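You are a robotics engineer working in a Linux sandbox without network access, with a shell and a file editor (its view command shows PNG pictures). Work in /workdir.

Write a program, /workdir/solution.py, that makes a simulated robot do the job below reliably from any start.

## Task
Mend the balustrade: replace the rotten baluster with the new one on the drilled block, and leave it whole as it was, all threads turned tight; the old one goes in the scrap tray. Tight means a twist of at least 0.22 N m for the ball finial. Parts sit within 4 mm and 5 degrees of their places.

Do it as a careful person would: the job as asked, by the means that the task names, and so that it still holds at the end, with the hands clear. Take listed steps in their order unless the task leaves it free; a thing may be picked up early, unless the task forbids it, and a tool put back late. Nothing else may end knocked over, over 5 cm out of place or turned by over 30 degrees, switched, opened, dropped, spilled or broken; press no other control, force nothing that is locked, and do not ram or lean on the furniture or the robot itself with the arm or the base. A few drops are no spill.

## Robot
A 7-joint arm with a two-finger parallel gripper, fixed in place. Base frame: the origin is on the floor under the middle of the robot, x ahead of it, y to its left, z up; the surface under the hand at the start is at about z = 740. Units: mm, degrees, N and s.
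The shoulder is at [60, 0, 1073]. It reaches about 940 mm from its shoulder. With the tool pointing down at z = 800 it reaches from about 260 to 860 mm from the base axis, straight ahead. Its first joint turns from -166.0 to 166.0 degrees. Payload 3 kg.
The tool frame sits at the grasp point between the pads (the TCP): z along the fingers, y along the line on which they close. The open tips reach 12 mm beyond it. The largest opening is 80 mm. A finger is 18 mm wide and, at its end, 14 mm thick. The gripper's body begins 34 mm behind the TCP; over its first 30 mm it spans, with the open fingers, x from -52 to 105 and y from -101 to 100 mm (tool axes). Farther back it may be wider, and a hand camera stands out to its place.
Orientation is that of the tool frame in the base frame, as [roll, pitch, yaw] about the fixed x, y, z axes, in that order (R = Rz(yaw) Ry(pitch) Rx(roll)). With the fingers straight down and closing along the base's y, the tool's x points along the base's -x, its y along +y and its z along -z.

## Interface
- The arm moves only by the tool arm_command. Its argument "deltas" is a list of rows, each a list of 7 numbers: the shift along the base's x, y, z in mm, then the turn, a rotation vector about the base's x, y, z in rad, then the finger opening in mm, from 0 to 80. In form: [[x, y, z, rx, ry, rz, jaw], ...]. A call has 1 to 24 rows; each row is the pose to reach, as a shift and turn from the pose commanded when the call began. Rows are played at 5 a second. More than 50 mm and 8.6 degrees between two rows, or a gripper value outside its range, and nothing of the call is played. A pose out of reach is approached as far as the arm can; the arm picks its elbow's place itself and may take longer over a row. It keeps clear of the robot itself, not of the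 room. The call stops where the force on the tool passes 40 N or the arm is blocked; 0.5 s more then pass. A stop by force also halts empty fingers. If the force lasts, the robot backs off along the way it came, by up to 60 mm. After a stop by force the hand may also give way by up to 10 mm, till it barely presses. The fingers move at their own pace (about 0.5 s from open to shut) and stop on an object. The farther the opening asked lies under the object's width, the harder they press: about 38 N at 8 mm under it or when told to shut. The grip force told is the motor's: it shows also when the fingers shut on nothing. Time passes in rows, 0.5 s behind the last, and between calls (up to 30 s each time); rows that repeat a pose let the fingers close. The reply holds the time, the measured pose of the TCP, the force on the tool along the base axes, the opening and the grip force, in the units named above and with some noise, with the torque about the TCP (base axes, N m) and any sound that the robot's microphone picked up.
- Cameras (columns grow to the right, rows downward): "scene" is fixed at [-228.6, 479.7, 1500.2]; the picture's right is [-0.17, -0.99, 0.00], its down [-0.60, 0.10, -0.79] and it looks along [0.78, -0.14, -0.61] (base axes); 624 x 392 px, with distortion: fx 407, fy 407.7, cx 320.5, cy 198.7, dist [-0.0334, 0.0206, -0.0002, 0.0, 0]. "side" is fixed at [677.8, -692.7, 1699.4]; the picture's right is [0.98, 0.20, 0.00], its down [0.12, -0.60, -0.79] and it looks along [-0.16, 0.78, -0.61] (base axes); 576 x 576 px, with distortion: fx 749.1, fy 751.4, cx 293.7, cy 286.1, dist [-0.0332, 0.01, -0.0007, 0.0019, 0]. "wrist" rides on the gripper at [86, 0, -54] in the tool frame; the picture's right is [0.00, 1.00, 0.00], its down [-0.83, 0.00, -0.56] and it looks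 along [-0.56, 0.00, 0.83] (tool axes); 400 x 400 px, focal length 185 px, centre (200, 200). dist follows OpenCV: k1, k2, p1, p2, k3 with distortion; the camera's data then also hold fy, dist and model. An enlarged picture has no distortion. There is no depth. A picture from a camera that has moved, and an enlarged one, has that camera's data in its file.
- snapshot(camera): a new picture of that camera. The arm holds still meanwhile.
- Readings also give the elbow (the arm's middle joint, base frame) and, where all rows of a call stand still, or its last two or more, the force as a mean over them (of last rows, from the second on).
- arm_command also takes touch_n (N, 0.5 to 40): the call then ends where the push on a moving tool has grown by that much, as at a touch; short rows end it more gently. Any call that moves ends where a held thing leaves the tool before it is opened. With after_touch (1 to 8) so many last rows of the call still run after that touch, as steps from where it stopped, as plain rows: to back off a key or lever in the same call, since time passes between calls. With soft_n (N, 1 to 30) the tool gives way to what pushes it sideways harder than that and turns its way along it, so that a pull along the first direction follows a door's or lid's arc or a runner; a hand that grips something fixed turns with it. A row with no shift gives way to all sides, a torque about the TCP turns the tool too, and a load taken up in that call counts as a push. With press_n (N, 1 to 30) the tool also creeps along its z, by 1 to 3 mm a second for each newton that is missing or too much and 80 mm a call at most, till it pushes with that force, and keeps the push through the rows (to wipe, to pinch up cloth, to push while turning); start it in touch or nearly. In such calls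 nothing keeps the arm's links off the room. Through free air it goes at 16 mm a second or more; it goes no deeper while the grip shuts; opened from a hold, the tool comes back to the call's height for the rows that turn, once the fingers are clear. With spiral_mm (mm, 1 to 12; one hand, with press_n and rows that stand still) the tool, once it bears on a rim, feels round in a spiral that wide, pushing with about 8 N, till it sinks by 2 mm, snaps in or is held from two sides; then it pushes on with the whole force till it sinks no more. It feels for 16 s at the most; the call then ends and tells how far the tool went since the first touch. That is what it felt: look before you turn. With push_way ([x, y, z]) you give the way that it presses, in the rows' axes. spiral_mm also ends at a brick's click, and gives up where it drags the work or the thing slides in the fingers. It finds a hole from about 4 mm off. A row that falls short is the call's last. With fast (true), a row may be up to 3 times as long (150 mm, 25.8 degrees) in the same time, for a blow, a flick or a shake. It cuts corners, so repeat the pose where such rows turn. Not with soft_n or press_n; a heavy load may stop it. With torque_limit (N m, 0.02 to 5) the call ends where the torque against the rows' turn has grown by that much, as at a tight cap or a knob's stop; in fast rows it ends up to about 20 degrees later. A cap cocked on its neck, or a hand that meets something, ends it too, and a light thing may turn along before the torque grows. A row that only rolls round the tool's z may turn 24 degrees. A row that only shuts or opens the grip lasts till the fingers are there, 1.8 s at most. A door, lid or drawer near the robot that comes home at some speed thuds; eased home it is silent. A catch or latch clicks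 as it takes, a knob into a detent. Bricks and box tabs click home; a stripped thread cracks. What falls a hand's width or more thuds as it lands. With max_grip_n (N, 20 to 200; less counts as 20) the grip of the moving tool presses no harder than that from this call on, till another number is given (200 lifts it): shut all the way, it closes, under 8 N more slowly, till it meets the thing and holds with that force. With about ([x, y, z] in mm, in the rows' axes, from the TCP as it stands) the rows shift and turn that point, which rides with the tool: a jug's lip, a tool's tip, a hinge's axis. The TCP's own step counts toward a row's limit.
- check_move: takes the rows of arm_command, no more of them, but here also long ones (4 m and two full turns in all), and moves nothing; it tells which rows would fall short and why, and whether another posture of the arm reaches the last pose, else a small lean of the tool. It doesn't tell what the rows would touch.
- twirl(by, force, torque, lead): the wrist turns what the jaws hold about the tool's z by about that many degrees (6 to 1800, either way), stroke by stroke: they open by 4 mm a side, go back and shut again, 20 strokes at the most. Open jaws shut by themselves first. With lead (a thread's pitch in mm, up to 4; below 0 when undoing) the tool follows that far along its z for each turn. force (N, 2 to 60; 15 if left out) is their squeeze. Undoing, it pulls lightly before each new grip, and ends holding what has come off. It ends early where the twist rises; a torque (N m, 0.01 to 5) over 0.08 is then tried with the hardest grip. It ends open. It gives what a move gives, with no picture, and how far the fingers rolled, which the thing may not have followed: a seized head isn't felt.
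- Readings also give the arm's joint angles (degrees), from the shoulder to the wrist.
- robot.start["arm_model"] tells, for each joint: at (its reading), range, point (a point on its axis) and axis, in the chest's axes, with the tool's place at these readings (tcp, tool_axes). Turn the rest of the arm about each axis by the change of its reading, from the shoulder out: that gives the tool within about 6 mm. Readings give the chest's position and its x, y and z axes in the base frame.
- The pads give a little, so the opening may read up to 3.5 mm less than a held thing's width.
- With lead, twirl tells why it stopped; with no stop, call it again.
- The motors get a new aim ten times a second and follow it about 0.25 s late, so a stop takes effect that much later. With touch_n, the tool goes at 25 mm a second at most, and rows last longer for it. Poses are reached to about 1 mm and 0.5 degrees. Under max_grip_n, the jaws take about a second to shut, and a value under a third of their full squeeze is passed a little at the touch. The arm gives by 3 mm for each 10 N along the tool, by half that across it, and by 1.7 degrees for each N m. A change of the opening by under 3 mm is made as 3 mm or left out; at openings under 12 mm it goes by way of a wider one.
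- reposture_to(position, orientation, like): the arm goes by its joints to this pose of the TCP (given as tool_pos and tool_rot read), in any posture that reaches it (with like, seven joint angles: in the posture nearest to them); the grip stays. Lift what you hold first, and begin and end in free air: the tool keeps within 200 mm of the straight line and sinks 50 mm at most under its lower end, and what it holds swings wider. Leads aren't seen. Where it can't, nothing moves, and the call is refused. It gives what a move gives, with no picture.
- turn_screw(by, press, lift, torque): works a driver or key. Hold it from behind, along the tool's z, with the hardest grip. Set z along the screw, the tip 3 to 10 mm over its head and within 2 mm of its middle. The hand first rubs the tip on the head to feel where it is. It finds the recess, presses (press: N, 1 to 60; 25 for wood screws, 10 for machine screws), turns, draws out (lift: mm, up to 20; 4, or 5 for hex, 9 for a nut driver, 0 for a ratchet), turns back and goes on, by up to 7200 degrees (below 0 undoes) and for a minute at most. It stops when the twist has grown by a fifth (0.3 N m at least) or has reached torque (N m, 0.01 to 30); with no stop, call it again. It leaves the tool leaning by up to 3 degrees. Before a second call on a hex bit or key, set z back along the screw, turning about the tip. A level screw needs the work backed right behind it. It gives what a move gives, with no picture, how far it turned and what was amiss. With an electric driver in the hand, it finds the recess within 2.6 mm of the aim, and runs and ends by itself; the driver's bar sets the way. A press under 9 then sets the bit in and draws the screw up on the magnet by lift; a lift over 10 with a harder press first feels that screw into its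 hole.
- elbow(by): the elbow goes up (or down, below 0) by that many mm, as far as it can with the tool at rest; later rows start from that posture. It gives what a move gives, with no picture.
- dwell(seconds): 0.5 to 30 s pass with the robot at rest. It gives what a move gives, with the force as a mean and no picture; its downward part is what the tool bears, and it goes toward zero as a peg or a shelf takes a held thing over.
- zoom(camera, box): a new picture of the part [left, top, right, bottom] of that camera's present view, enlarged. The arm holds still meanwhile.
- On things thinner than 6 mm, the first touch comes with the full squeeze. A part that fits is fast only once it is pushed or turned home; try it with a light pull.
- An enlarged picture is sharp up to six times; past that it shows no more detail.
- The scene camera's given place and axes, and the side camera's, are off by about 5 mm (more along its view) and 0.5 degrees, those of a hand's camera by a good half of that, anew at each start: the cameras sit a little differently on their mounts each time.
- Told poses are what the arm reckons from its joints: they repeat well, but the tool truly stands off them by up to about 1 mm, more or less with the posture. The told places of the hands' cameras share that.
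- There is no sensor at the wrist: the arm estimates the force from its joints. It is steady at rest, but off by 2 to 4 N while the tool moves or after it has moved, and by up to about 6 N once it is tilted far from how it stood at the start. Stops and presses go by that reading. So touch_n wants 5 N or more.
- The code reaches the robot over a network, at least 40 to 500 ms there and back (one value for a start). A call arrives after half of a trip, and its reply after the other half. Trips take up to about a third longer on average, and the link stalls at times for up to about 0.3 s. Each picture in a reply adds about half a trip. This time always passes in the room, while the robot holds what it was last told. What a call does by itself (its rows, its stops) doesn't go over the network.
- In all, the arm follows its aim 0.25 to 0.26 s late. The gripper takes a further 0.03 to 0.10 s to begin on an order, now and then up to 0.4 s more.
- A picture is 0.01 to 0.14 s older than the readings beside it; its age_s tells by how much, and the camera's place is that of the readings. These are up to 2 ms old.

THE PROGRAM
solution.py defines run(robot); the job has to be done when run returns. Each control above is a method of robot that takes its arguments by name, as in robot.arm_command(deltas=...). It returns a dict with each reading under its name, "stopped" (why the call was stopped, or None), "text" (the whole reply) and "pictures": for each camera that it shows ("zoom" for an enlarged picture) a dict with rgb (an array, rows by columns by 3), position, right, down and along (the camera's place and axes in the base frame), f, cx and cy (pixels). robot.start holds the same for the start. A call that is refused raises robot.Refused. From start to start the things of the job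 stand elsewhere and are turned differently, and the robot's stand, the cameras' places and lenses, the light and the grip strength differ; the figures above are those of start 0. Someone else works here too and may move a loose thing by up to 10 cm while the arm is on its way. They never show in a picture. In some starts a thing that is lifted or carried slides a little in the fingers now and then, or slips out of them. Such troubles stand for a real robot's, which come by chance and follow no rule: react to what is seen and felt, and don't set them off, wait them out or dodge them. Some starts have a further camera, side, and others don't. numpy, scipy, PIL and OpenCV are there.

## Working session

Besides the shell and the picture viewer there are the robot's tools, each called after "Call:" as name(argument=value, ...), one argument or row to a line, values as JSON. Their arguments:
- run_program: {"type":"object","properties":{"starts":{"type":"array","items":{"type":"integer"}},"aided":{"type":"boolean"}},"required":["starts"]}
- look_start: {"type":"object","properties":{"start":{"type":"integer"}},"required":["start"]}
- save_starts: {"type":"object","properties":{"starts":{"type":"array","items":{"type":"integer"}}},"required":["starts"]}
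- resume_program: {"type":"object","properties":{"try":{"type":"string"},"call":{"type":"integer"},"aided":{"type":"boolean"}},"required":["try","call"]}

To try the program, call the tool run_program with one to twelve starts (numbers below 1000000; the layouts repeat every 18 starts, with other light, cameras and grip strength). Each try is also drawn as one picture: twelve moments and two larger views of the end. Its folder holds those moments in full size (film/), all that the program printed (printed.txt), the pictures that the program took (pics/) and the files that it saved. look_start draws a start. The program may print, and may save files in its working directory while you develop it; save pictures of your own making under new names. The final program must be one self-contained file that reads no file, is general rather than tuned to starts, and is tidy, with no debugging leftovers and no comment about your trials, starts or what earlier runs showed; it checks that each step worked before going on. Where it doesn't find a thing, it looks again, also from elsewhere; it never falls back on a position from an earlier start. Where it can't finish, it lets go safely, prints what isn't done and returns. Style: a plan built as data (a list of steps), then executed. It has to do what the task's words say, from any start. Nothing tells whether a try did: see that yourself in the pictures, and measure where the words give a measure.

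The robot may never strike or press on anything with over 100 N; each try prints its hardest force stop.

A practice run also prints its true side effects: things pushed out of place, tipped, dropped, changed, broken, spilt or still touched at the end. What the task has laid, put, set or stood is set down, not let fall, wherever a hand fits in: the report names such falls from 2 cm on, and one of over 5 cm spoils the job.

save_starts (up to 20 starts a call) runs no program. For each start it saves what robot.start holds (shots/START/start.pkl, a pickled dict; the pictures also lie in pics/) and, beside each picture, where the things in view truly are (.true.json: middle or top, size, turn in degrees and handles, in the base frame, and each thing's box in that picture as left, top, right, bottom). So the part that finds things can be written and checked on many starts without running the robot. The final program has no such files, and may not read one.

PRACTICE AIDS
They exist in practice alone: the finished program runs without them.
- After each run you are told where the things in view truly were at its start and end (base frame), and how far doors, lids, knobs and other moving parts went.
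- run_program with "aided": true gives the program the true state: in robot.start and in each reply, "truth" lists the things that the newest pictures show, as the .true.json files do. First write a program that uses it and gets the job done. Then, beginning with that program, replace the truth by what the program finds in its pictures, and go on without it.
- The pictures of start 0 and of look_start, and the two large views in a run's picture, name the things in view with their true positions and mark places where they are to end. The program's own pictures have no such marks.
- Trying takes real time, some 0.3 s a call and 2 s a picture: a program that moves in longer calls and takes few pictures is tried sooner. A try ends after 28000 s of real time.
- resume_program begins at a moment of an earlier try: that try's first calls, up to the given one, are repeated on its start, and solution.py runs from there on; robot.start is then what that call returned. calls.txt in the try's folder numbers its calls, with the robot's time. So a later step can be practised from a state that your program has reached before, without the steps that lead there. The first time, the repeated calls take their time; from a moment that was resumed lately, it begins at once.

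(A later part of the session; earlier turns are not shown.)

```bash
cd /workdir && cat src/60_job.py
```

```text
# ---------------------------------------------------------------- finding things and getting about

TRAVEL_HEIGHT = 285.0       # over the bench, for the lowest point of the hand and its load
GOOD_FIT = 0.55
LEVEL = (0.3, 0.3)          # how far, in degrees, a standing thing may be off the level


class Workplace:
    """The things on the bench as the cameras show them, and safe ways among them."""

    def __init__(self, robot):
        self.arm = Arm(robot)
        self.eyes = Eyes(robot, self.arm)
        self.sill, self.tray, self.block = Part("sill", SILL), Part("tray", TRAY), Part("block", BLOCK)
        self.balusters = [Part("baluster", BALUSTER, vec(x, 0, SILL_TOP + SHOULDER_Z)) for x in SOCKET_X]
        self.parts = {part.name: part for part in (
            Part("drilled rail", DRILLED_RAIL, vec(0, 0, POST_TOP + 7)),
            Part("handrail", HANDRAIL, vec(0, 0, POST_TOP + 25)),
            Part("first finial", FINIAL, vec(STUD_X[0], 0, POST_TOP + 36 + FINIAL_FOOT)),
            Part("second finial", FINIAL, vec(STUD_X[1], 0, POST_TOP + 36 + FINIAL_FOOT)))}
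        self.things = [self.sill] + self.balusters + list(self.parts.values())
        self.sill.origin = vec(*Bench.MIDDLE[:2], BENCH_Z)
        for part in self.things[1:]:
            part.set_on(self.sill, part.home)
        self.bench, self.views, self.cloud = None, [], {}

    def group(self, part):
        """The parts that stand and move together with this one, the carrying one first."""
        base = part.base or part
        return [base] + [thing for thing in self.things if thing.base is base]

    def besides(self, parts):
        return [thing for thing in self.things if thing not in parts]

    def obstacles(self, ignore):
        things = self.besides(list(ignore) + [self.arm.held])
        for thing in things:
            if thing not in self.cloud:
                self.cloud[thing] = thing.local(thing.fill(10))
        return np.vstack([thing.world(self.cloud[thing]) for thing in things]
                         + ([self.bench.points] if self.bench else []))

    def moving_bodies(self, pose, opening):
        held = self.arm.held
        return arm_bodies(pose, opening) + ([Body(held.name, [held.kind.hull], *self.arm.carried(pose))] if held else [])

    def gaps(self, pose, points, opening=None):
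        """How far, up to 40 mm, the fingers, gripper, wrist, forearm and load stay from the points and the bench."""
        points, gaps = points[np.abs(points[:, :2] - pose.position[:2]).max(1) < 420], []
        for body in self.moving_bodies(pose, self.arm.jaw if opening is None else opening):
            lowest = body.fill(999)[:, 2].min()
            near = body.local(points[points[:, 2] > lowest - 40])
            over_bench = 4 * (lowest - BENCH_Z) if body.name in ("gripper", "wrist", "forearm") else 40.0
            gaps.append(min(40.0, over_bench, *(box.distance(near).min() for box in body.solids if len(near))))
        return np.array(gaps)

    def worth(self, pose, points, opening=None):
        """How good a pose is to grip or let go in, with the way to it."""
        gap = min(self.gaps(pose.backed(back), points, opening)[:4].min() for back in (0, 65))
        return min(gap, 3 * gap) - pose.strain()

    def way_up(self, pose, points):
        """Where the hand has to go from pose so that it can rise without brushing or hooking anything."""
        wanted, choices = np.minimum(self.gaps(pose, points), 14) - 2, []
        ways = [-pose.axes[:, 2]] + [heading(angle) for angle in range(0, 360, 45)]
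        for shift in [0 * UP] + [length * way for length in (30, 70, 120) for way in ways]:
            via = pose.shifted(shift)
            top = via.shifted(max(0, BENCH_Z + TRAVEL_HEIGHT - via.position[2]) * UP)
            lack = max(0, via.strain() - pose.strain() - 2) + max(
                0, *((wanted - self.gaps(p, points)).max() for p in pose.line_to(via, 15) + via.line_to(top, 15)))
            choices.append((lack + 0.03 * np.linalg.norm(shift), via))
            if lack == 0:
                break
        return min(choices, key=lambda choice: choice[0])[1]

    def route(self, goal):
        """The poses that lead to goal: straight if that is short and clear, else over the top of all things."""
        start, points = self.arm.aim, self.obstacles([])
        if np.linalg.norm((goal.position - start.position)[:2]) < 160:
            straight = start.line_to(goal, 20.0)
            wanted = np.minimum(np.minimum(self.gaps(start, points), self.gaps(goal, points)), 22) - 3
            if all((self.gaps(pose, points) >= wanted).all() for pose in straight):
                return straight
        hang = max(pose.position[2] - body.fill(999)[:, 2].min()
                   for pose in start.line_to(goal, 999, 15) + [start] for body in self.moving_bodies(pose, 80))
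        out, back = self.way_up(start, points), self.way_up(goal, points)
        ends = [vec(azimuth(p.position), np.linalg.norm((p.position - SHOULDER)[:2]),
                    max(p.position[2], BENCH_Z + TRAVEL_HEIGHT + hang), *p.angles) for p in (out, back)]
        poses = start.line_to(out, 10.0)
        for t in np.linspace(0, 1, 2 + int(abs(ends[1][0] - ends[0][0]) / 20)):
            side, radius, z, *angles = ends[0] + t * (ends[1] - ends[0])
            way = Pose(around_robot(side, radius, z), *angles).within_reach()
            poses += [pose.within_reach() for pose in poses[-1].line_to(way, 40.0)]
        return poses + poses[-1].line_to(back, 20.0) + back.line_to(goal, 10.0)

    def travel(self, goal):
        self.arm.follow(self.route(goal))

    def look_from_above(self, point, height, twist=0.0):
        """Bring the wrist camera this high over the bench and have it face point."""
        yaw = azimuth(point) + twist
        position = point * [1, 1, 0] + (BENCH_Z + height) * UP
        self.travel(Pose(position - 0.25 * (position[2] - point[2]) * heading(yaw), yaw, -8).within_reach())

    def seek(self, views, parts, reach, turns, enough=GOOD_FIT):
        """Search for parts around their present place. Returns whether they were found; else they stay."""
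        poses = [part.pose() for part in parts]
        if search(views, parts, self.besides(parts), reach, turns, count=8) > enough:
            return True
        for part, pose in zip(parts, poses):
            part.put(*pose)
        return False

    def confirm(self, views, parts, spread, axes=np.eye(3)):
        """Fit parts near their present place. Returns whether they were seen there; else they stay."""
        poses = [part.pose() for part in parts]
        if fit(views, parts, self.things, spread, axes) > GOOD_FIT:
            return True
        for part, pose in zip(parts, poses):
            part.put(*pose)
        return False

    def locate(self, part):
        """Look where a part is now, searching from other places if need be. Returns whether it had moved."""
        before = part.fill(999)
        group = sorted(self.group(part), key=lambda thing: thing is self.block)
        views = [self.eyes.close_up(group)]
        found = self.confirm(views, group, (5, 5, 0.5, 0, 0, 1.5))
        if found and part.base is self.sill:
            found = self.confirm(views, [part], (1.5, 1.5, 0.5, *LEVEL, 0.5))
        if found:
            return np.abs(part.fill(999) - before).max() > 8
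        turns = [0.0] if group[0].kind.round and part.tilt() < 10 else np.arange(-45, 46, 5.0)
        for twist in (None, 0, 90, -90):
            if twist is not None:
                self.look_from_above(part.origin, 400, twist)
            if self.seek([self.eyes.snapshot("wrist")], group, 140, turns):
                return True
        raise Trouble(f"the {part.name} is not to be seen")

    def seats(self, part):
        """The seats that a part could have fallen into, as the carrying part and the place on it."""
        seats = [(self.block, (BLOCK_TOP + SHOULDER_Z) * UP)] if part is self.parts["new baluster"] else []
        return seats + [(self.sill, part.home + (part.kind is FINIAL) * THREAD_DEPTH * UP)]

    def find_fallen(self, part):
        """Find a part that has slipped: back in a seat, or wherever it has come to rest."""
        below, views = part.origin * [1, 1, 0] + self.sill.origin[2] * UP, []
        part.origin = below
        for twists, reach in (((-40, 50), 200), ((140, -90), 350), (None, 1100)):
            for twist in twists or ():
                self.look_from_above(below, 420, twist)
                views.append(self.eyes.snapshot("wrist"))
            views += [] if twists else self.sweep(0) + self.sweep(90)
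            self.confirm(views, self.group(self.sill), (5, 5, 0.5, 0, 0, 1.5))
            found = []
            for base, place in self.seats(part):
                part.put(base.world(place), base.axes)
                found.append((fit(views, [part], self.things, (2, 2, 2, 1, 1, 1)), base, part.pose()))
            for height, axes, turns in part.rests():
                part.put(below + height * UP, axes)
                search(views, [part], self.besides([part]), reach, turns, count=8)
                found.append((fit(views, [part], self.things, (3, 3, 5, 3, 3, 3)), None, part.pose()))
            share, base, pose = max(found, key=lambda entry: entry[0])
            if share > GOOD_FIT:
                part.base = base
                return part.put(*pose)
            part.origin = below
        raise Trouble(f"the {part.name} is not to be found")

    def sweep(self, twist):
        """Wrist pictures along that stretch of the bench which lies within reach."""
        sides = np.arange(-150, 151, 5.0)
        ring = np.array([[around_robot(side, radius) for side in sides] for radius in range(400, 751, 25)])
        bench = np.max([view.tint_at("bench", ring, view.clear_of([]))[0] for view in self.eyes.first], axis=0)
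        sides = np.r_[sides[bench.sum(0) > 3], azimuth(self.sill.origin)]
        views = []
        for side in np.linspace(sides.min() + 10, sides.max() - 10, 2 + int(np.ptp(sides) / 50)):
            self.look_from_above(around_robot(side, 680), 470, twist)
            views.append(self.eyes.snapshot("wrist"))
        return views

    def find_balustrade(self):
        """Find the balustrade, and set the wrist camera right by looking at it from several sides."""
        frame, views = self.group(self.sill), self.eyes.first
        for twist in (0, 90, None):
            move_together(frame, self.sill.origin, (Bench.MIDDLE - self.sill.origin) * [1, 1, 0], np.eye(3))
            if self.seek(views, frame, 800, HALF_TURN, enough=0.3):
                self.look_from_above(self.sill.origin + 130 * UP, 480)
                self.views = [self.eyes.snapshot("wrist")]
                if self.seek(self.views, frame, 140, np.arange(-20, 21, 5.0)):
                    break
            if twist is None:
                raise Trouble("the balustrade was not found")
            views = self.sweep(twist)
        for twist in (140, 30, -80):
            self.look_from_above(self.sill.origin + 130 * UP, 350, twist)
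            self.views.append(self.eyes.snapshot("wrist"))
        if fit(self.views, frame, [], (4, 4, 1.5, 0.1, 0.1, 1), camera=self.eyes.cameras["wrist"]) < GOOD_FIT:
            raise Trouble("the balustrade does not look as it should")

    def survey(self):
        """Find the tray and the new baluster, the free places on the bench, and what is in the way."""
        new = self.parts["new baluster"] = Part("new baluster", BALUSTER)
        self.block.origin = self.tray.origin = vec(*Bench.MIDDLE[:2], self.sill.origin[2])
        new.set_on(self.block, (BLOCK_TOP + SHOULDER_Z) * UP)
        missing = [([self.tray], HALF_TURN), ([new, self.block], [0.0])]
        for twist in (0, 90, -60):
            self.views += self.sweep(twist)
            self.eyes.cameras["wrist"].learn_bench(self.views)
            for parts, turns in list(missing):
                if self.seek(self.views, parts, 800, turns):
                    self.things += parts
                    missing.remove((parts, turns))
            if not missing:
                self.bench = Bench(self.views, self.things, self.sill.origin[2])
                return
        raise Trouble(f"the {missing[0][0][0].name} was not found")
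```

```bash
cd /workdir && cat src/70_skills.py
```

```text
# ---------------------------------------------------------------- handling the parts

LEANS = (0, 10, 17, 22, 27)


class Handling(Workplace):
    """Taking parts up, setting them down and putting them in their seats."""

    def lean_for(self, *points):
        """The least lean of the tool at which the arm reaches these points."""
        return min(LEANS, key=lambda lean: lean + sum(Pose(p, azimuth(p), lean).strain() for p in points))

    def facing(self, yaw):
        """A small merit for a yaw at which the camera sees the balusters side by side."""
        return 6 * abs(heading(yaw) @ self.sill.axes[:, 1])

    def grips(self, part, leans):
        point = part.grip_point()
        if part.kind.round:
            return [Pose(point, azimuth(point) + twist, lean) for twist in range(-100, 191, 10) for lean in leans]
        return [Pose.of(point, part.axes @ yawed(flip) @ TOOL_DOWN) for flip in (0, 180)]

    def reach_for(self, part, grips, bonus=lambda pose: 0.0):
        """Bring the open fingers round a part, in the best of the poses that grips() gives for it."""
        arm = self.arm

        def nearest(grip):
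            return min(grips(), key=lambda pose: np.linalg.norm(pose.angles - grip.angles))

        for _ in range(5):
            points = self.obstacles([part])
            grip = max(grips(), key=lambda pose: self.worth(pose, points, part.kind.opening) + bonus(pose))
            arm.jaw = part.kind.opening
            lookout = grip.backed(65) if part.kind.round else grip.shifted(150 * UP + 50 * grip.axes[:, 0])
            self.travel(lookout.within_reach())
            if self.locate(part):
                continue
            grip = nearest(grip)
            self.travel(grip.backed(42))
            if not arm.feel(grip, 8) and self.confirm([self.eyes.close_up([part])], [part], (2, 2, 0.5, *LEVEL, 1)):
                arm.move(nearest(grip))
                return
            arm.move(grip.backed(42))
        raise Trouble(f"the fingers did not get round the {part.name}")

    def shut_on(self, part, **options):
        self.arm.set_jaw(part.kind.width - 9.5, **options)
        if abs(self.arm.opening - part.kind.width) > 3.5:
            raise Trouble(f"the fingers did not get hold of the {part.name}")

    def lift(self, part):
        """Draw the gripped part up and out of its seat."""
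        tool = self.arm.tool
        across = tool.axes[:, 1]
        part.origin = part.origin - (part.grip_point() - tool.position) @ across * across
        self.arm.take_hold(part)
        base, part.base = part.base, None
        if not self.arm.pull(14 + (part.kind.depth if base else 0)):
            part.base = base
            self.release(part)
            raise Trouble(f"the {part.name} does not come away")

    def take(self, part, leans=(0,), bonus=lambda pose: 0.0):
        self.reach_for(part, lambda: self.grips(part, leans), bonus)
        self.shut_on(part, max_grip_n=200)
        self.lift(part)

    def check_hold(self):
        """Look how the held part lies in the fingers now: it may have slid down or swung."""
        part = self.arm.held
        if fit_held(self.eyes.close_up([part]), part, self.things, self.arm.tool.axes) < GOOD_FIT:
            raise Trouble(f"the {part.name} does not lie in the fingers as it should")
        self.arm.take_hold(part)

    def release(self, part):
        self.arm.let_go(part.kind.opening)
        self.arm.move(self.arm.aim.backed(45), step=12)

    def best_spot(self, part, reserved):
        """The best free place on the bench for a part, as a stand-in for it and the tool's pose."""
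        bench, hull = self.bench, part.kind.hull
        room = np.minimum(bench.room, bench.distance_to(self.besides([part]) + reserved))
        tall = [thing for thing in self.besides([part]) if thing.fill(999)[:, 2].max() > BENCH_Z + 100]
        elbow_room = np.minimum(bench.distance_to(tall), ndimage.distance_transform_edt(bench.height < 100) * bench.CELL + 60)
        places = bench.grid[::2, ::2][room[::2, ::2] > 30]
        places = places[np.abs(np.linalg.norm((places - SHOULDER)[:, :2], axis=1) - 560) < 190]
        sides = np.degrees(np.arctan2(*(places - SHOULDER)[:, 1::-1].T))
        spine = np.linspace(-1, 1, 23)[:, None, None] * (hull.high[0] - hull.high[1] / 2) * (not part.kind.round)
        options = []
        leaning = part is self.arm.held and self.arm.pose_for(part.origin, 0).lean > 5
        for twist in range(-40, 41, 20) if leaning else range(-90, 181, 30 if part.kind.round else 10):
            ways = np.array([heading(side + twist) for side in sides]).reshape(-1, 3)
            margins = room[bench.cells(places + spine * ways)].min(0) - hull.high[1]
            merits = (np.minimum(margins, 50) + 0.25 * np.minimum(elbow_room[bench.cells(places)], 210)
                      - 0.02 * np.linalg.norm(places - self.sill.origin, axis=1))
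            options += [(merit, place, side + twist) for merit, margin, place, side in zip(merits, margins, places, sides)
                        if margin > 12]
        luck = np.random.default_rng(0).uniform(0, 12, len(options))
        options = [options[k] for k in np.argsort([-option[0] for option in options] - luck)[:300]]
        if not options:
            raise Trouble(f"there is no room on the bench for the {part.name}")
        points, best = self.obstacles([part]), (-math.inf,)
        for merit, place, yaw in options:
            origin = place + part.kind.foot * UP
            pose = self.arm.pose_for(origin, yaw) if part is self.arm.held else Pose(origin + part.kind.grip * UP, yaw)
            if merit + 40 - pose.strain() > best[0]:
                best = max(best, (merit + self.worth(pose, points, part.kind.opening), origin, pose), key=lambda b: b[0])
        return part.at(best[1], yawed(best[2].yaw)), best[2]

    def parking(self, part):
        """A place for the held part that leaves room for the rails still to come off."""
        reserved = []
        for rail in self.things:
            if rail.base is self.sill and not rail.kind.round:
                reserved.append(self.best_spot(rail, reserved)[0])
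        return self.best_spot(part, reserved)

    def set_down(self, part):
        """Stand the held part on a free place on the bench."""
        arm = self.arm
        for _ in range(3):
            spot, pose = self.parking(part)
            self.travel(arm.pose_for(spot.origin + 55 * UP, pose.yaw))
            self.check_hold()
            arm.move(arm.pose_for(spot.origin + 50 * UP, pose.yaw))
            arm.feel(arm.pose_for(spot.origin - 2 * UP, pose.yaw), 6)
            if part.origin[2] < spot.origin[2] + 3.5:
                part.put(part.origin * [1, 1, 0] + spot.origin[2] * UP, yawed(part.yaw()))
                return self.release(part)
            self.bench.room[self.bench.distance_to([spot]) < 20] = 0
            arm.move(arm.aim.shifted(50 * UP))
        raise Trouble(f"the {part.name} could not be set down")

    def sight_guides(self, part, lookout):
        """From lookout(), find exactly where the studs or the socket for the held part are."""
        for _ in range(4):
            self.travel(lookout().within_reach())
            if self.locate(self.sill):
                continue
            guides = Body("guides", part.guides(), *self.sill.pose(), tint="grey")
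            spread = (1.5, 1.5, 0.2, 0, 0, 0 if part.kind.round else 0.5)
            if fit([self.eyes.close_up([guides])], [guides], self.things, spread) > GOOD_FIT - 0.15:
                move_together(self.group(self.sill), self.sill.origin, guides.origin - self.sill.origin,
                              guides.axes @ self.sill.axes.T)
            return
        raise Trouble("the balustrade does not stay in its place")

    def hover(self, origin, yaw):
        """Bring the held part exactly to origin."""
        self.travel(self.arm.pose_for(origin, yaw))
        self.check_hold()
        pose = self.arm.pose_for(origin, yaw)
        self.arm.move(pose, angle_step=4)
        error = (pose.position - self.arm.tool.position) * [1, 1, 0]
        if np.linalg.norm(error) > 0.4:
            self.arm.move(pose.shifted(error))

    def seat_yaw(self, part):
        """The tool's yaw for putting the held baluster or rail in its place."""
        arm, home = self.arm, self.sill.world(part.home)
        if part.kind.round:
            points = self.obstacles([])
            return max(azimuth(home) + np.arange(-100, 191, 10), key=lambda yaw: self.facing(yaw)
                       + self.worth(arm.pose_for(home, yaw), points, part.kind.opening))
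        yaw = arm.tool.yaw + self.sill.yaw() - part.yaw()
        yaws = [wrap(yaw + flip, azimuth(home) + 45) for flip in (0, 180)]
        return yaws[0] if arm.pose_for(home, yaws[0]).strain() <= arm.pose_for(home, yaws[1]).strain() + 20 else yaws[1]

    def enter(self, part, rim):
        """Lower the held part 6 mm past the height where it meets its guides. Returns whether it took them all."""
        arm = self.arm
        goal = arm.aim.shifted((rim - 6 - part.origin[2]) * UP)
        poses = arm.aim.line_to(goal.shifted(7 * UP), 3.0)
        for k in range(1, 19):
            sway = 0.0 if part.kind.round else 1.3 * min(1, (18 - k) / 3)
            poses.append(Pose(goal.position + sway * heading(60 * k) + 7 * (1 - k / 18) * UP,
                              goal.yaw + 0.3 * sway * math.sin(k / 2), goal.lean, goal.roll))
        arm.play(poses, touch_n=12)
        self.check_hold()
        ends = part.world([(0, 0, 0)] if part.kind.round else [(x, 0, 0) for x in STUD_X])
        return ends[:, 2].max() < rim - 2.7

    def seat(self, part):
        """Lower the held baluster or rail into its place on the sill, and let go of it."""
        arm, depth = self.arm, part.kind.depth

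        def lookout():
            pose = arm.pose_for(self.sill.world(part.home) + (depth + 25) * UP, self.seat_yaw(part))
            if part.kind.round:
                return pose
            crosswise = pose.yaw + (90 if pose.yaw < azimuth(pose.position) + 45 else -90)
            return Pose(pose.position + 70 * UP + 40 * heading(crosswise), crosswise)

        for offset in (0, 0, 1.5, -1.5):
            self.sight_guides(part, lookout)
            home = self.sill.world(part.home + [offset, 0, 0])
            self.hover(home + (depth + 7) * UP, self.seat_yaw(part))
            start = arm.aim
            if self.enter(part, home[2] + depth):
                arm.feel(start.shifted(-(depth + 8.5) * UP), 8)
                if part.origin[2] < home[2] + 3.5:
                    part.set_on(self.sill, part.home)
                    return self.release(part)
            if not arm.pull(start.position[2] - arm.aim.position[2]):
                arm.lost = part
                self.release(part)
                raise Trouble(f"the {part.name} is stuck")
        raise Trouble(f"the {part.name} did not go into its place")

    def laying_arc(self, part, way, slope):
        """Poses that set the held baluster's foot down at one end of the tray and lower its head to the other."""
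        along = way * self.tray.axes[:, 1]
        foot = self.tray.world((0, 0, TRAY_FLOOR + 2)) + 76 * along
        tip = (part.world(-TIP_Z * UP) - self.arm.tool.position) @ self.arm.tool.axes
        length, lean = math.hypot(tip[0], tip[2]), slope - math.degrees(math.atan2(-tip[0], tip[2]))
        yaw = wrap(bearing(along * np.sign(slope)), azimuth(self.tray.origin) + 45)
        rises = np.linspace(math.radians(90 - abs(slope)), math.asin(29 / length), 12)
        return [Pose(foot + length * (math.sin(rise) * UP - math.cos(rise) * along), yaw, lean)
                for rise, lean in zip(rises, np.linspace(lean, math.copysign(24, slope), 12))]

    def lay_in_tray(self, part):
        """Lay the held baluster down in the tray; in a light grip it swivels as its foot touches."""
        arm = self.arm
        self.look_from_above(self.tray.origin, 440)
        self.locate(self.tray)
        self.check_hold()
        for _ in range(4):
            points = self.obstacles([self.tray])
            choice = max([(way, slope) for way in (1, -1) for slope in (-40, 40, -30, 30)],
                         key=lambda c: min(self.worth(pose, points) for pose in self.laying_arc(part, *c)[::-3]))
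            self.travel(self.laying_arc(part, *choice)[0].shifted(45 * UP))
            if not self.locate(self.tray):
                break
        self.check_hold()
        arc = self.laying_arc(part, *choice)
        arm.feel(arc[0].shifted(6 * UP), 10)
        arm.set_jaw(arm.jaw, max_grip_n=20)
        arm.play(arc, touch_n=14)
        if arm.tool.position[2] > arc[-1].position[2] + 12:
            raise Trouble(f"the {part.name} did not go down into the tray")
        along = choice[0] * self.tray.axes[:, 1]
        part.put(self.tray.world((0, 0, TRAY_FLOOR + 13)), swing(UP, -along))
        self.release(part)


# ---------------------------------------------------------------- the threads

FREE_AFTER = 360 * THREAD_DEPTH / THREAD_PITCH      # degrees of turn from tight to free
TIGHT = 0.22                                        # N m
FIRM_TWIST = 0.48                                   # N m to aim for; much more would turn the whole balustrade


class Threading(Handling):
    """Turning the finials off and on, stroke by stroke, about the upright through the ball."""

    def stroke_range(self, finial):
        """The tool's lean, and the least and greatest yaw of a stroke, at the finial's stud."""
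        ball = self.sill.world(finial.home)
        points, side, choices = self.obstacles(self.group(self.sill)), azimuth(ball), []
        for lean in LEANS:
            yaws = side + (np.arange(-80, 81, 5) if lean else np.arange(-100, 191, 5))
            poses = [Pose(ball + 10 * UP, yaw, lean) for yaw in yaws]
            runs, _ = ndimage.label([pose.stretch() <= MAX_STRETCH and self.gaps(pose, points)[:4].min() > 0
                                     for pose in poses])
            if runs.any():
                run = yaws[runs == 1 + np.argmax(np.bincount(runs)[1:])]
                choices.append((min(np.ptp(run), 120 if lean else 300) - lean, lean, run[0], run[-1]))
        if not choices or max(choices)[3] - max(choices)[2] < 30:
            raise Trouble(f"the {finial.name} is out of reach")
        return max(choices)[1:]

    def thread_height(self, finial):
        """Where the ball of a finial on its stud is, going by how far it is undone."""
        return self.sill.world(finial.home)[2] + THREAD_PITCH * np.clip(finial.slack, 0, FREE_AFTER) / 360

    def grip_ball(self, finial, yaw, lean):
        self.reach_for(finial, lambda: [Pose(finial.origin * [1, 1, 0] + self.thread_height(finial) * UP, yaw, lean)])

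    def stroke(self, finial, yaw, step=22.0, **options):
        """Turn the tool to this yaw about the finial's axis; shut fingers take the finial along its thread."""
        arm = self.arm
        start, slack, shut = arm.aim, finial.slack, arm.jaw < finial.kind.width
        finial.slack = slack + shut * (yaw - start.yaw)
        goal = Pose(finial.origin * [1, 1, 0] + self.thread_height(finial) * UP, yaw, start.lean)
        stopped = arm.play(start.line_to(goal, 5.0, min(step, 8.4 if abs(goal.lean) > 0.5 else 22)), **options)
        finial.slack = slack + shut * (arm.aim.yaw - start.yaw)
        finial.origin = finial.origin * [1, 1, 0] + self.thread_height(finial) * UP
        return stopped

    def comes_away(self):
        """Pull lightly on the gripped finial: does it follow?"""
        arm = self.arm
        start, height, force = arm.aim, arm.tool.position[2], arm.force[2]
        arm.move(start.shifted(3.2 * UP))
        follows = arm.tool.position[2] > height + 1.5 and arm.force[2] > min(force, 0) - 3.5
        arm.move(start)
        return follows

    def unscrew(self, finial):
        """Turn a finial off its stud and lift it."""
        arm = self.arm
        lean, low, high = self.stroke_range(finial)
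        self.grip_ball(finial, low, lean)
        while finial.slack < 2.5 * FREE_AFTER:
            self.shut_on(finial, max_grip_n=200)
            if self.stroke(finial, high):
                raise Trouble(f"the {finial.name} does not turn")
            if finial.slack > FREE_AFTER + 200 and self.comes_away():
                return self.lift(finial)
            arm.set_jaw(finial.kind.opening)
            self.stroke(finial, low)
        raise Trouble(f"the {finial.name} does not come off")

    def fetch(self, finial, lean):
        """Take a finial up at the lean that its stud needs. One that is hemmed in goes to a freer place first."""
        for leans in (LEANS, LEANS, [lean]):
            self.take(finial, leans, lambda pose: 30.0 * (pose.lean == lean))
            if abs(self.arm.aim.lean - lean) < 3:
                return
            self.set_down(finial)

    def start_thread(self, finial, low, high):
        """Set the held finial on its stud and give it a first stroke."""
        arm = self.arm
        for _ in range(4):
            self.sight_guides(finial, lambda: arm.pose_for(self.sill.world(finial.home) + 35 * UP, high))
            top = self.sill.world(finial.home) + THREAD_DEPTH * UP
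            self.hover(top + 8 * UP, high)
            arm.feel(arm.aim.shifted(-9.5 * UP), 8)
            if finial.origin[2] < top[2] + 3:
                ball = top - 1.5 * UP
                count = math.ceil((high - low) / 8)
                arm.play([arm.pose_for(ball - THREAD_PITCH * (high - yaw) / 360 * UP, yaw)
                          for yaw in np.linspace(high, low, count + 1)])
                arm.move(arm.aim.shifted(1.5 * UP))
                if not self.comes_away():
                    arm.let_go(finial.kind.opening)
                    finial.slack = FREE_AFTER - (high - low)
                    finial.set_on(self.sill, finial.home + THREAD_PITCH * finial.slack / 360 * UP)
                    return
            arm.move(arm.aim.shifted(20 * UP))
        raise Trouble(f"the {finial.name} does not take the thread")

    def tighten(self, finial, lean, low, high):
        """Turn a finial that sits on its thread home: fast at first, then step by step till the twist is there."""
        arm, idle, twists = self.arm, [], [0.0] * 6
        self.grip_ball(finial, high, lean)
        while finial.slack > -1000:
            idle, firm = idle[-3:] + [arm.twist], False
            self.shut_on(finial, max_grip_n=200)
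            if finial.slack > 130:
                self.stroke(finial, max(low, high - finial.slack + 120), torque_limit=0.3)
            while arm.aim.yaw > low + 3 and not firm:
                self.stroke(finial, max(low, arm.aim.yaw - (4 if max(twists[-2:]) > 0.2 else 12)))
                twists.append(arm.twist - np.mean(idle))
                firm = np.mean(twists[-2:]) > FIRM_TWIST or np.mean(twists[-6:]) > TIGHT + 0.1
            arm.set_jaw(finial.kind.opening)
            if firm and np.mean(twists[-3:]) - (arm.twist - np.mean(idle)) > TIGHT:
                finial.slack = 0.0
                finial.set_on(self.sill, finial.home)
                return self.release(finial)
            idle.append(arm.twist)
            self.stroke(finial, high)
        raise Trouble(f"the {finial.name} does not get tight")
```

```bash
cd /workdir && cat src/90_plan.py && cat dev/debug.py dev/mk.sh dev/st.py dev/sum.sh
```

```text
# ---------------------------------------------------------------- the job

class Job(Threading):
    """The steps of the plan. Each can be taken up again from whatever state a trouble has left."""

    def take_off_finial(self, name):
        finial = self.parts[name]
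        if finial.base is self.sill:
            self.unscrew(finial)
            self.set_down(finial)

    def take_off_rail(self, name):
        rail = self.parts[name]
        if rail.base is self.sill:
            self.take(rail)
            self.set_down(rail)

    def find_rotten(self):
        """The rotten baluster is the one that has lost the colour of wood."""
        views, facing = [], wrap(self.sill.yaw() + 90 - azimuth(self.sill.origin), 0, 180)
        for twist in (facing, facing / 2 + 20, facing / 2 - 20):
            self.look_from_above(self.sill.origin + 60 * UP + 60 * heading(azimuth(self.sill.origin) + twist), 320, twist)
            self.locate(self.sill)
            views.append(self.eyes.close_up(self.balusters))
            shares = [tint_share(views, baluster, self.things, "wood") for baluster in self.balusters]
            if sorted(shares)[1] > min(shares) + 0.3:
                rotten = self.parts["rotten baluster"] = self.balusters[int(np.argmin(shares))]
                rotten.name, rotten.tint = "rotten baluster", "grey"
                self.parts["new baluster"].home = rotten.home
                return
        raise Trouble("no baluster looks rotten")

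    def lies_in_tray(self, part):
        ends = self.tray.local(part.world([TIP_Z * UP, -TIP_Z * UP]))
        return TRAY.hull.distance(ends).max() < 0

    def scrap(self, name):
        part = self.parts[name]
        if not self.lies_in_tray(part):
            self.take(part, [self.lean_for(part.grip_point() + 30 * UP)], lambda pose: self.facing(pose.yaw))
            self.lay_in_tray(part)
        self.look_from_above(self.tray.origin, 300)
        if not self.confirm([self.eyes.close_up([self.tray])], [part], (20, 20, 2, 0, 0, 15)):
            raise Trouble(f"the {name} is not to be seen in the tray")
        part.base = self.tray

    def put_in(self, name):
        part = self.parts[name]
        home = self.sill.world(part.home)
        if part.base is self.sill:
            return
        if part.kind.round:
            self.take(part, [self.lean_for(part.grip_point(), home + 90 * UP)])
        else:
            def fits_at_home(pose):
                return -Pose.of(home, yawed(self.sill.yaw() - part.yaw()) @ pose.axes).strain()
            self.take(part, bonus=fits_at_home)
        self.seat(part)

    def screw_on(self, name):
        finial = self.parts[name]
        lean, low, high = self.stroke_range(finial)
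        if finial.base is not self.sill:
            self.fetch(finial, lean)
            self.start_thread(finial, low, high)
        self.tighten(finial, lean, low, high)

    def inspect(self):
        """Look whether each part sits in its place."""
        views = []
        for twist in (-50, 50):
            self.look_from_above(self.sill.origin + 130 * UP, 350, twist)
            self.locate(self.sill)
            views.append(self.eyes.snapshot("wrist"))
        for name in ("new baluster", "handrail", "first finial", "second finial"):
            if fit(views, [self.parts[name]], self.things, (1, 1, 0.7, *LEVEL, 0.3)) < GOOD_FIT - 0.1:
                raise Trouble(f"the {name} is not seen in its place")

    def recover(self):
        """After a trouble: empty the hand, draw it back, and find what has slipped."""
        arm = self.arm
        if arm.held:
            self.set_down(arm.held)
        if arm.tool.position[2] < BENCH_Z + TRAVEL_HEIGHT:
            arm.set_jaw(max(arm.jaw, min(80, arm.opening + 18)))
            arm.move(arm.aim.backed(45).within_reach(), step=12)
        if arm.lost:
            self.find_fallen(arm.lost)
            arm.lost = None

    def stand_clear(self):
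        self.look_from_above(around_robot(azimuth(self.arm.aim.position), 550), 450)


PLAN = [
    ("find the balustrade", Job.find_balustrade),
    ("look the bench over", Job.survey),
    ("unscrew the first finial", Job.take_off_finial, "first finial"),
    ("unscrew the second finial", Job.take_off_finial, "second finial"),
    ("lift the handrail off", Job.take_off_rail, "handrail"),
    ("lift the drilled rail off", Job.take_off_rail, "drilled rail"),
    ("find the rotten baluster", Job.find_rotten),
    ("lay the rotten baluster in the tray", Job.scrap, "rotten baluster"),
    ("put the new baluster in", Job.put_in, "new baluster"),
    ("put the drilled rail back", Job.put_in, "drilled rail"),
    ("put the handrail back", Job.put_in, "handrail"),
    ("screw the second finial tight", Job.screw_on, "second finial"),
    ("screw the first finial tight", Job.screw_on, "first finial"),
    ("check the balustrade", Job.inspect),
    ("stand clear", Job.stand_clear),
]
ATTEMPTS = 3


def attempt(robot, title, *actions):
    """Carry the actions out in turn. Returns whether all went well."""
    try:
        for action in actions:
            action()
    except (Trouble, robot.Refused) as trouble:
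        print(f"{title}: {trouble}")
        return False
    return True


def run(robot):
    job = Job(robot)
    for number, (title, step, *arguments) in enumerate(PLAN):
        action = functools.partial(step, job, *arguments)
        if not (attempt(robot, title, action)
                or any(attempt(robot, title, job.recover, action) for _ in range(ATTEMPTS - 1))):
            attempt(robot, "let go", job.recover)
            attempt(robot, "stand clear", job.stand_clear)
            print("Not done: " + "; ".join(entry[0] for entry in PLAN[number:]))
            return
    print("The balustrade is mended.")


# ======== development logging (not part of the solution)
import pickle, inspect, traceback, os
np.set_printoptions(precision=1, suppress=True, linewidth=200)
_S = dict(clock=0, n=0, calls=0, rec=[], truth=None, log=None, job=None, k=0)
def _log(*a):
    print('%5.1f #%d' % (_S['clock'], _S['calls']), *a, file=_S['log'], flush=True)
class _Robot:
    def __init__(s, r): s.r, s.start, s.Refused = r, r.start, r.Refused
    def __getattr__(s, name):
        def call(**kw):
            r = getattr(s.r, name)(**kw); _S['calls'] += 1
            _S['clock'] = r.get('clock', _S['clock']); _S['truth'] = r.get('truth', _S['truth'])
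            if name == 'arm_command':
                who = [f.function for f in inspect.stack()[3:7]]
                ex = [l for l in r['text'].split('\n') if l.startswith(('sound', 'heard')) or 'leant' in l]
                _log('  ', '<'.join(who[:3]), len(kw['deltas']), {k: v for k, v in kw.items() if k != 'deltas'} or '', vec(*r['tool_pos']), 'F', vec(*r['ft_force']), 'Tz', r['torque'][2], 'w', r['gripper_width'], (r['stopped'] or '')[:90], r.get('sound', ''), *ex)
            return r
        return call
_view = Eyes.view
def _v(self, name, pic):
    v = _view(self, name, pic); t = self.arm.tool; v.n = _S['n']; _S['n'] += 1
    _S['rec'].append(dict(pic=pic, p=t.position, R=t.axes, w=self.arm.opening, camera=name, truth=_S['truth'])); return v
Eyes.view = _v
_fit = fit
_fits = []
def fit(views, bodies, others, spread, *a, **k):
    before = bodies[0].pose(); who = [f.function for f in inspect.stack()[1:4]]
    cam = views[0].camera
    entry = dict(views=[v.n for v in views], bodies=[(b.name, *b.pose()) for b in bodies], others=[(b.name, *b.pose()) for b in others if b not in bodies], spread=spread, axes=a, cam=(cam.shift, cam.rotation, cam.bench_colour), who=who, guides=[float(s.origin[0]) if hasattr(s,'origin') else float(s.centre[0]) for s in bodies[0].solids] if bodies[0].name == 'guides' else None)
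    r = _fit(views, bodies, others, spread, *a, **k); b = bodies[0]
    if who[0] == 'fit_held': return r
    return _note(views, bodies, entry, who, before, r)
_held = fit_held
def fit_held(view, part, others, axes):
    cam = view.camera; before = part.pose(); who = ['check_hold'] + [f.function for f in inspect.stack()[2:4]]
    entry = dict(views=[view.n], bodies=[(part.name, *before)], others=[(b.name, *b.pose()) for b in others if b is not part], spread=(3,.5,3,.3,3,.3), axes=(axes,), cam=(cam.shift, cam.rotation, cam.bench_colour), who=who, guides=None)
    return _note([view], [part], entry, who, before, _held(view, part, others, axes))
def _note(views, bodies, entry, who, before, r):
    b = bodies[0]
    entry.update(after=[b.pose() for b in bodies], share=r); _fits.append(entry)
    tr = ''
    if _S['truth']:
        ts = [t for t in _S['truth'] if t.get('centre') and (b.name.split()[-1] in t['name'])]
        if ts:
            t = min(ts, key=lambda t: np.linalg.norm(vec(*t['centre']) - b.origin)); tr = 'true %s %s %s' % (t['centre'], t['yaw'], t.get('tilt'))
    _log('fit%d' % (len(_fits) - 1), '<'.join(who[:2]), 'v%d' % views[-1].n, b.name, len(bodies), '%.2f' % r, b.origin, 'yaw %.1f tilt %.1f' % (b.yaw(), b.tilt()), 'd', b.origin - before[0], tr)
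    return r
_KINDS = {k: v for k, v in globals().items() if isinstance(v, Kind)}
class _P(pickle.Pickler):
    def persistent_id(s, o):
        if isinstance(o, _Robot): return 'robot'
        if isinstance(o, View): return 'view'
        if isinstance(o, type) and o.__name__ in globals() and globals()[o.__name__] is o and o.__module__ == Kind.__module__: return 'g:' + o.__name__
        for k, v in _KINDS.items():
            if o is v: return 'g:' + k
            if o is v.solids: return 's:' + k
class _U(pickle.Unpickler):
    def persistent_load(s, i): return _S['robot'] if i == 'robot' else None if i == 'view' else _Job if i == 'g:Job' else globals()[i[2:]] if i[0] == 'g' else globals()[i[2:]].solids
_Job = Job
def _wrap(k, title, step):
    def f(job, *a):
        _S['job'] = job; _log('==', k, title)
        if k > 1 and not os.path.exists('state%d.pkl' % k):
            globals()['Job'] = _Job
            with open('state%d.pkl' % k, 'wb') as o: _P(o).dump((job, _S['calls']))
        return step(job, *a)
    return f
PLAN = [(t, _wrap(k, t, s), *a) for k, (t, s, *a) in enumerate(PLAN)]
_RESUME = None
_run = run
_print = print
def print(*a, **k):
    if 'file' not in k: _print('%5.1f #%d !!' % (_S['clock'], _S['calls']), *a, file=_S['log'], flush=True)
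    _print(*a, **k)
def run(robot):
    _S['log'] = open('log.txt', 'w')
    try:
        _S['robot'] = r = _Robot(robot)
        if _RESUME:
            job, _S['calls'] = _U(open('%s/state%d.pkl' % _RESUME[:2], 'rb')).load()
            job.views = []; job.eyes.first = []
            globals()['Job'] = lambda robot: job
            PLAN[:] = PLAN[_RESUME[1]:_RESUME[2]]
        _run(r)
    except Exception: print(traceback.format_exc()[-900:])
    finally: pickle.dump(_S['rec'], open('rec.pkl', 'wb')); pickle.dump(_fits, open('fits.pkl', 'wb')); _S['log'].close()
# mk.sh [final] | mk.sh RUNDIR FIRSTSTEP ENDSTEP
cd /workdir
if [ "$1" = final ]; then cat src/[1-9]*.py > solution.py; else cat src/[1-9]*.py dev/debug.py > solution.py; fi
if [ -n "$2" ]; then d=$(ls -d /workdir/runs/$1*); echo "_RESUME = ('$d', $2, $3)" >> solution.py; basename $d; grep -m1 "== $2 " $d/log.txt; fi
python3 -c "import solution"; rm -rf __pycache__
exec(open('/workdir/dev/util.py').read())
class _U(pickle.Unpickler):
    def persistent_load(s, i): return None if i in('robot','view') else globals()[i[2:]] if i[0]=='g' else globals()[i[2:]].solids
    def find_class(s,m,n): return globals()[n] if n in globals() and m.split('.')[0] not in ('numpy','builtins','scipy') else super().find_class(m,n)
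def state(run,k): return _U(open(glob.glob(f'/workdir/runs/{run}*')[0]+f'/state{k}.pkl','rb')).load()[0]
def detail(j,pose,pts,op=None):
    return ' '.join('%s:%s'%(b.name[:4],[int(min(99,s.distance(b.local(pts)).min())) for s in b.solids]) for b in j.moving_bodies(pose,op or j.arm.jaw))
# sum.sh RUNPREFIX : step times and troubles
for d in /workdir/runs/$1*; do echo "$(basename $d): $(grep '== ' $d/log.txt | awk '{printf "%s@%d ", $4, $1}')"; grep '!!' $d/log.txt | cut -c1-150 | head -8; done
```

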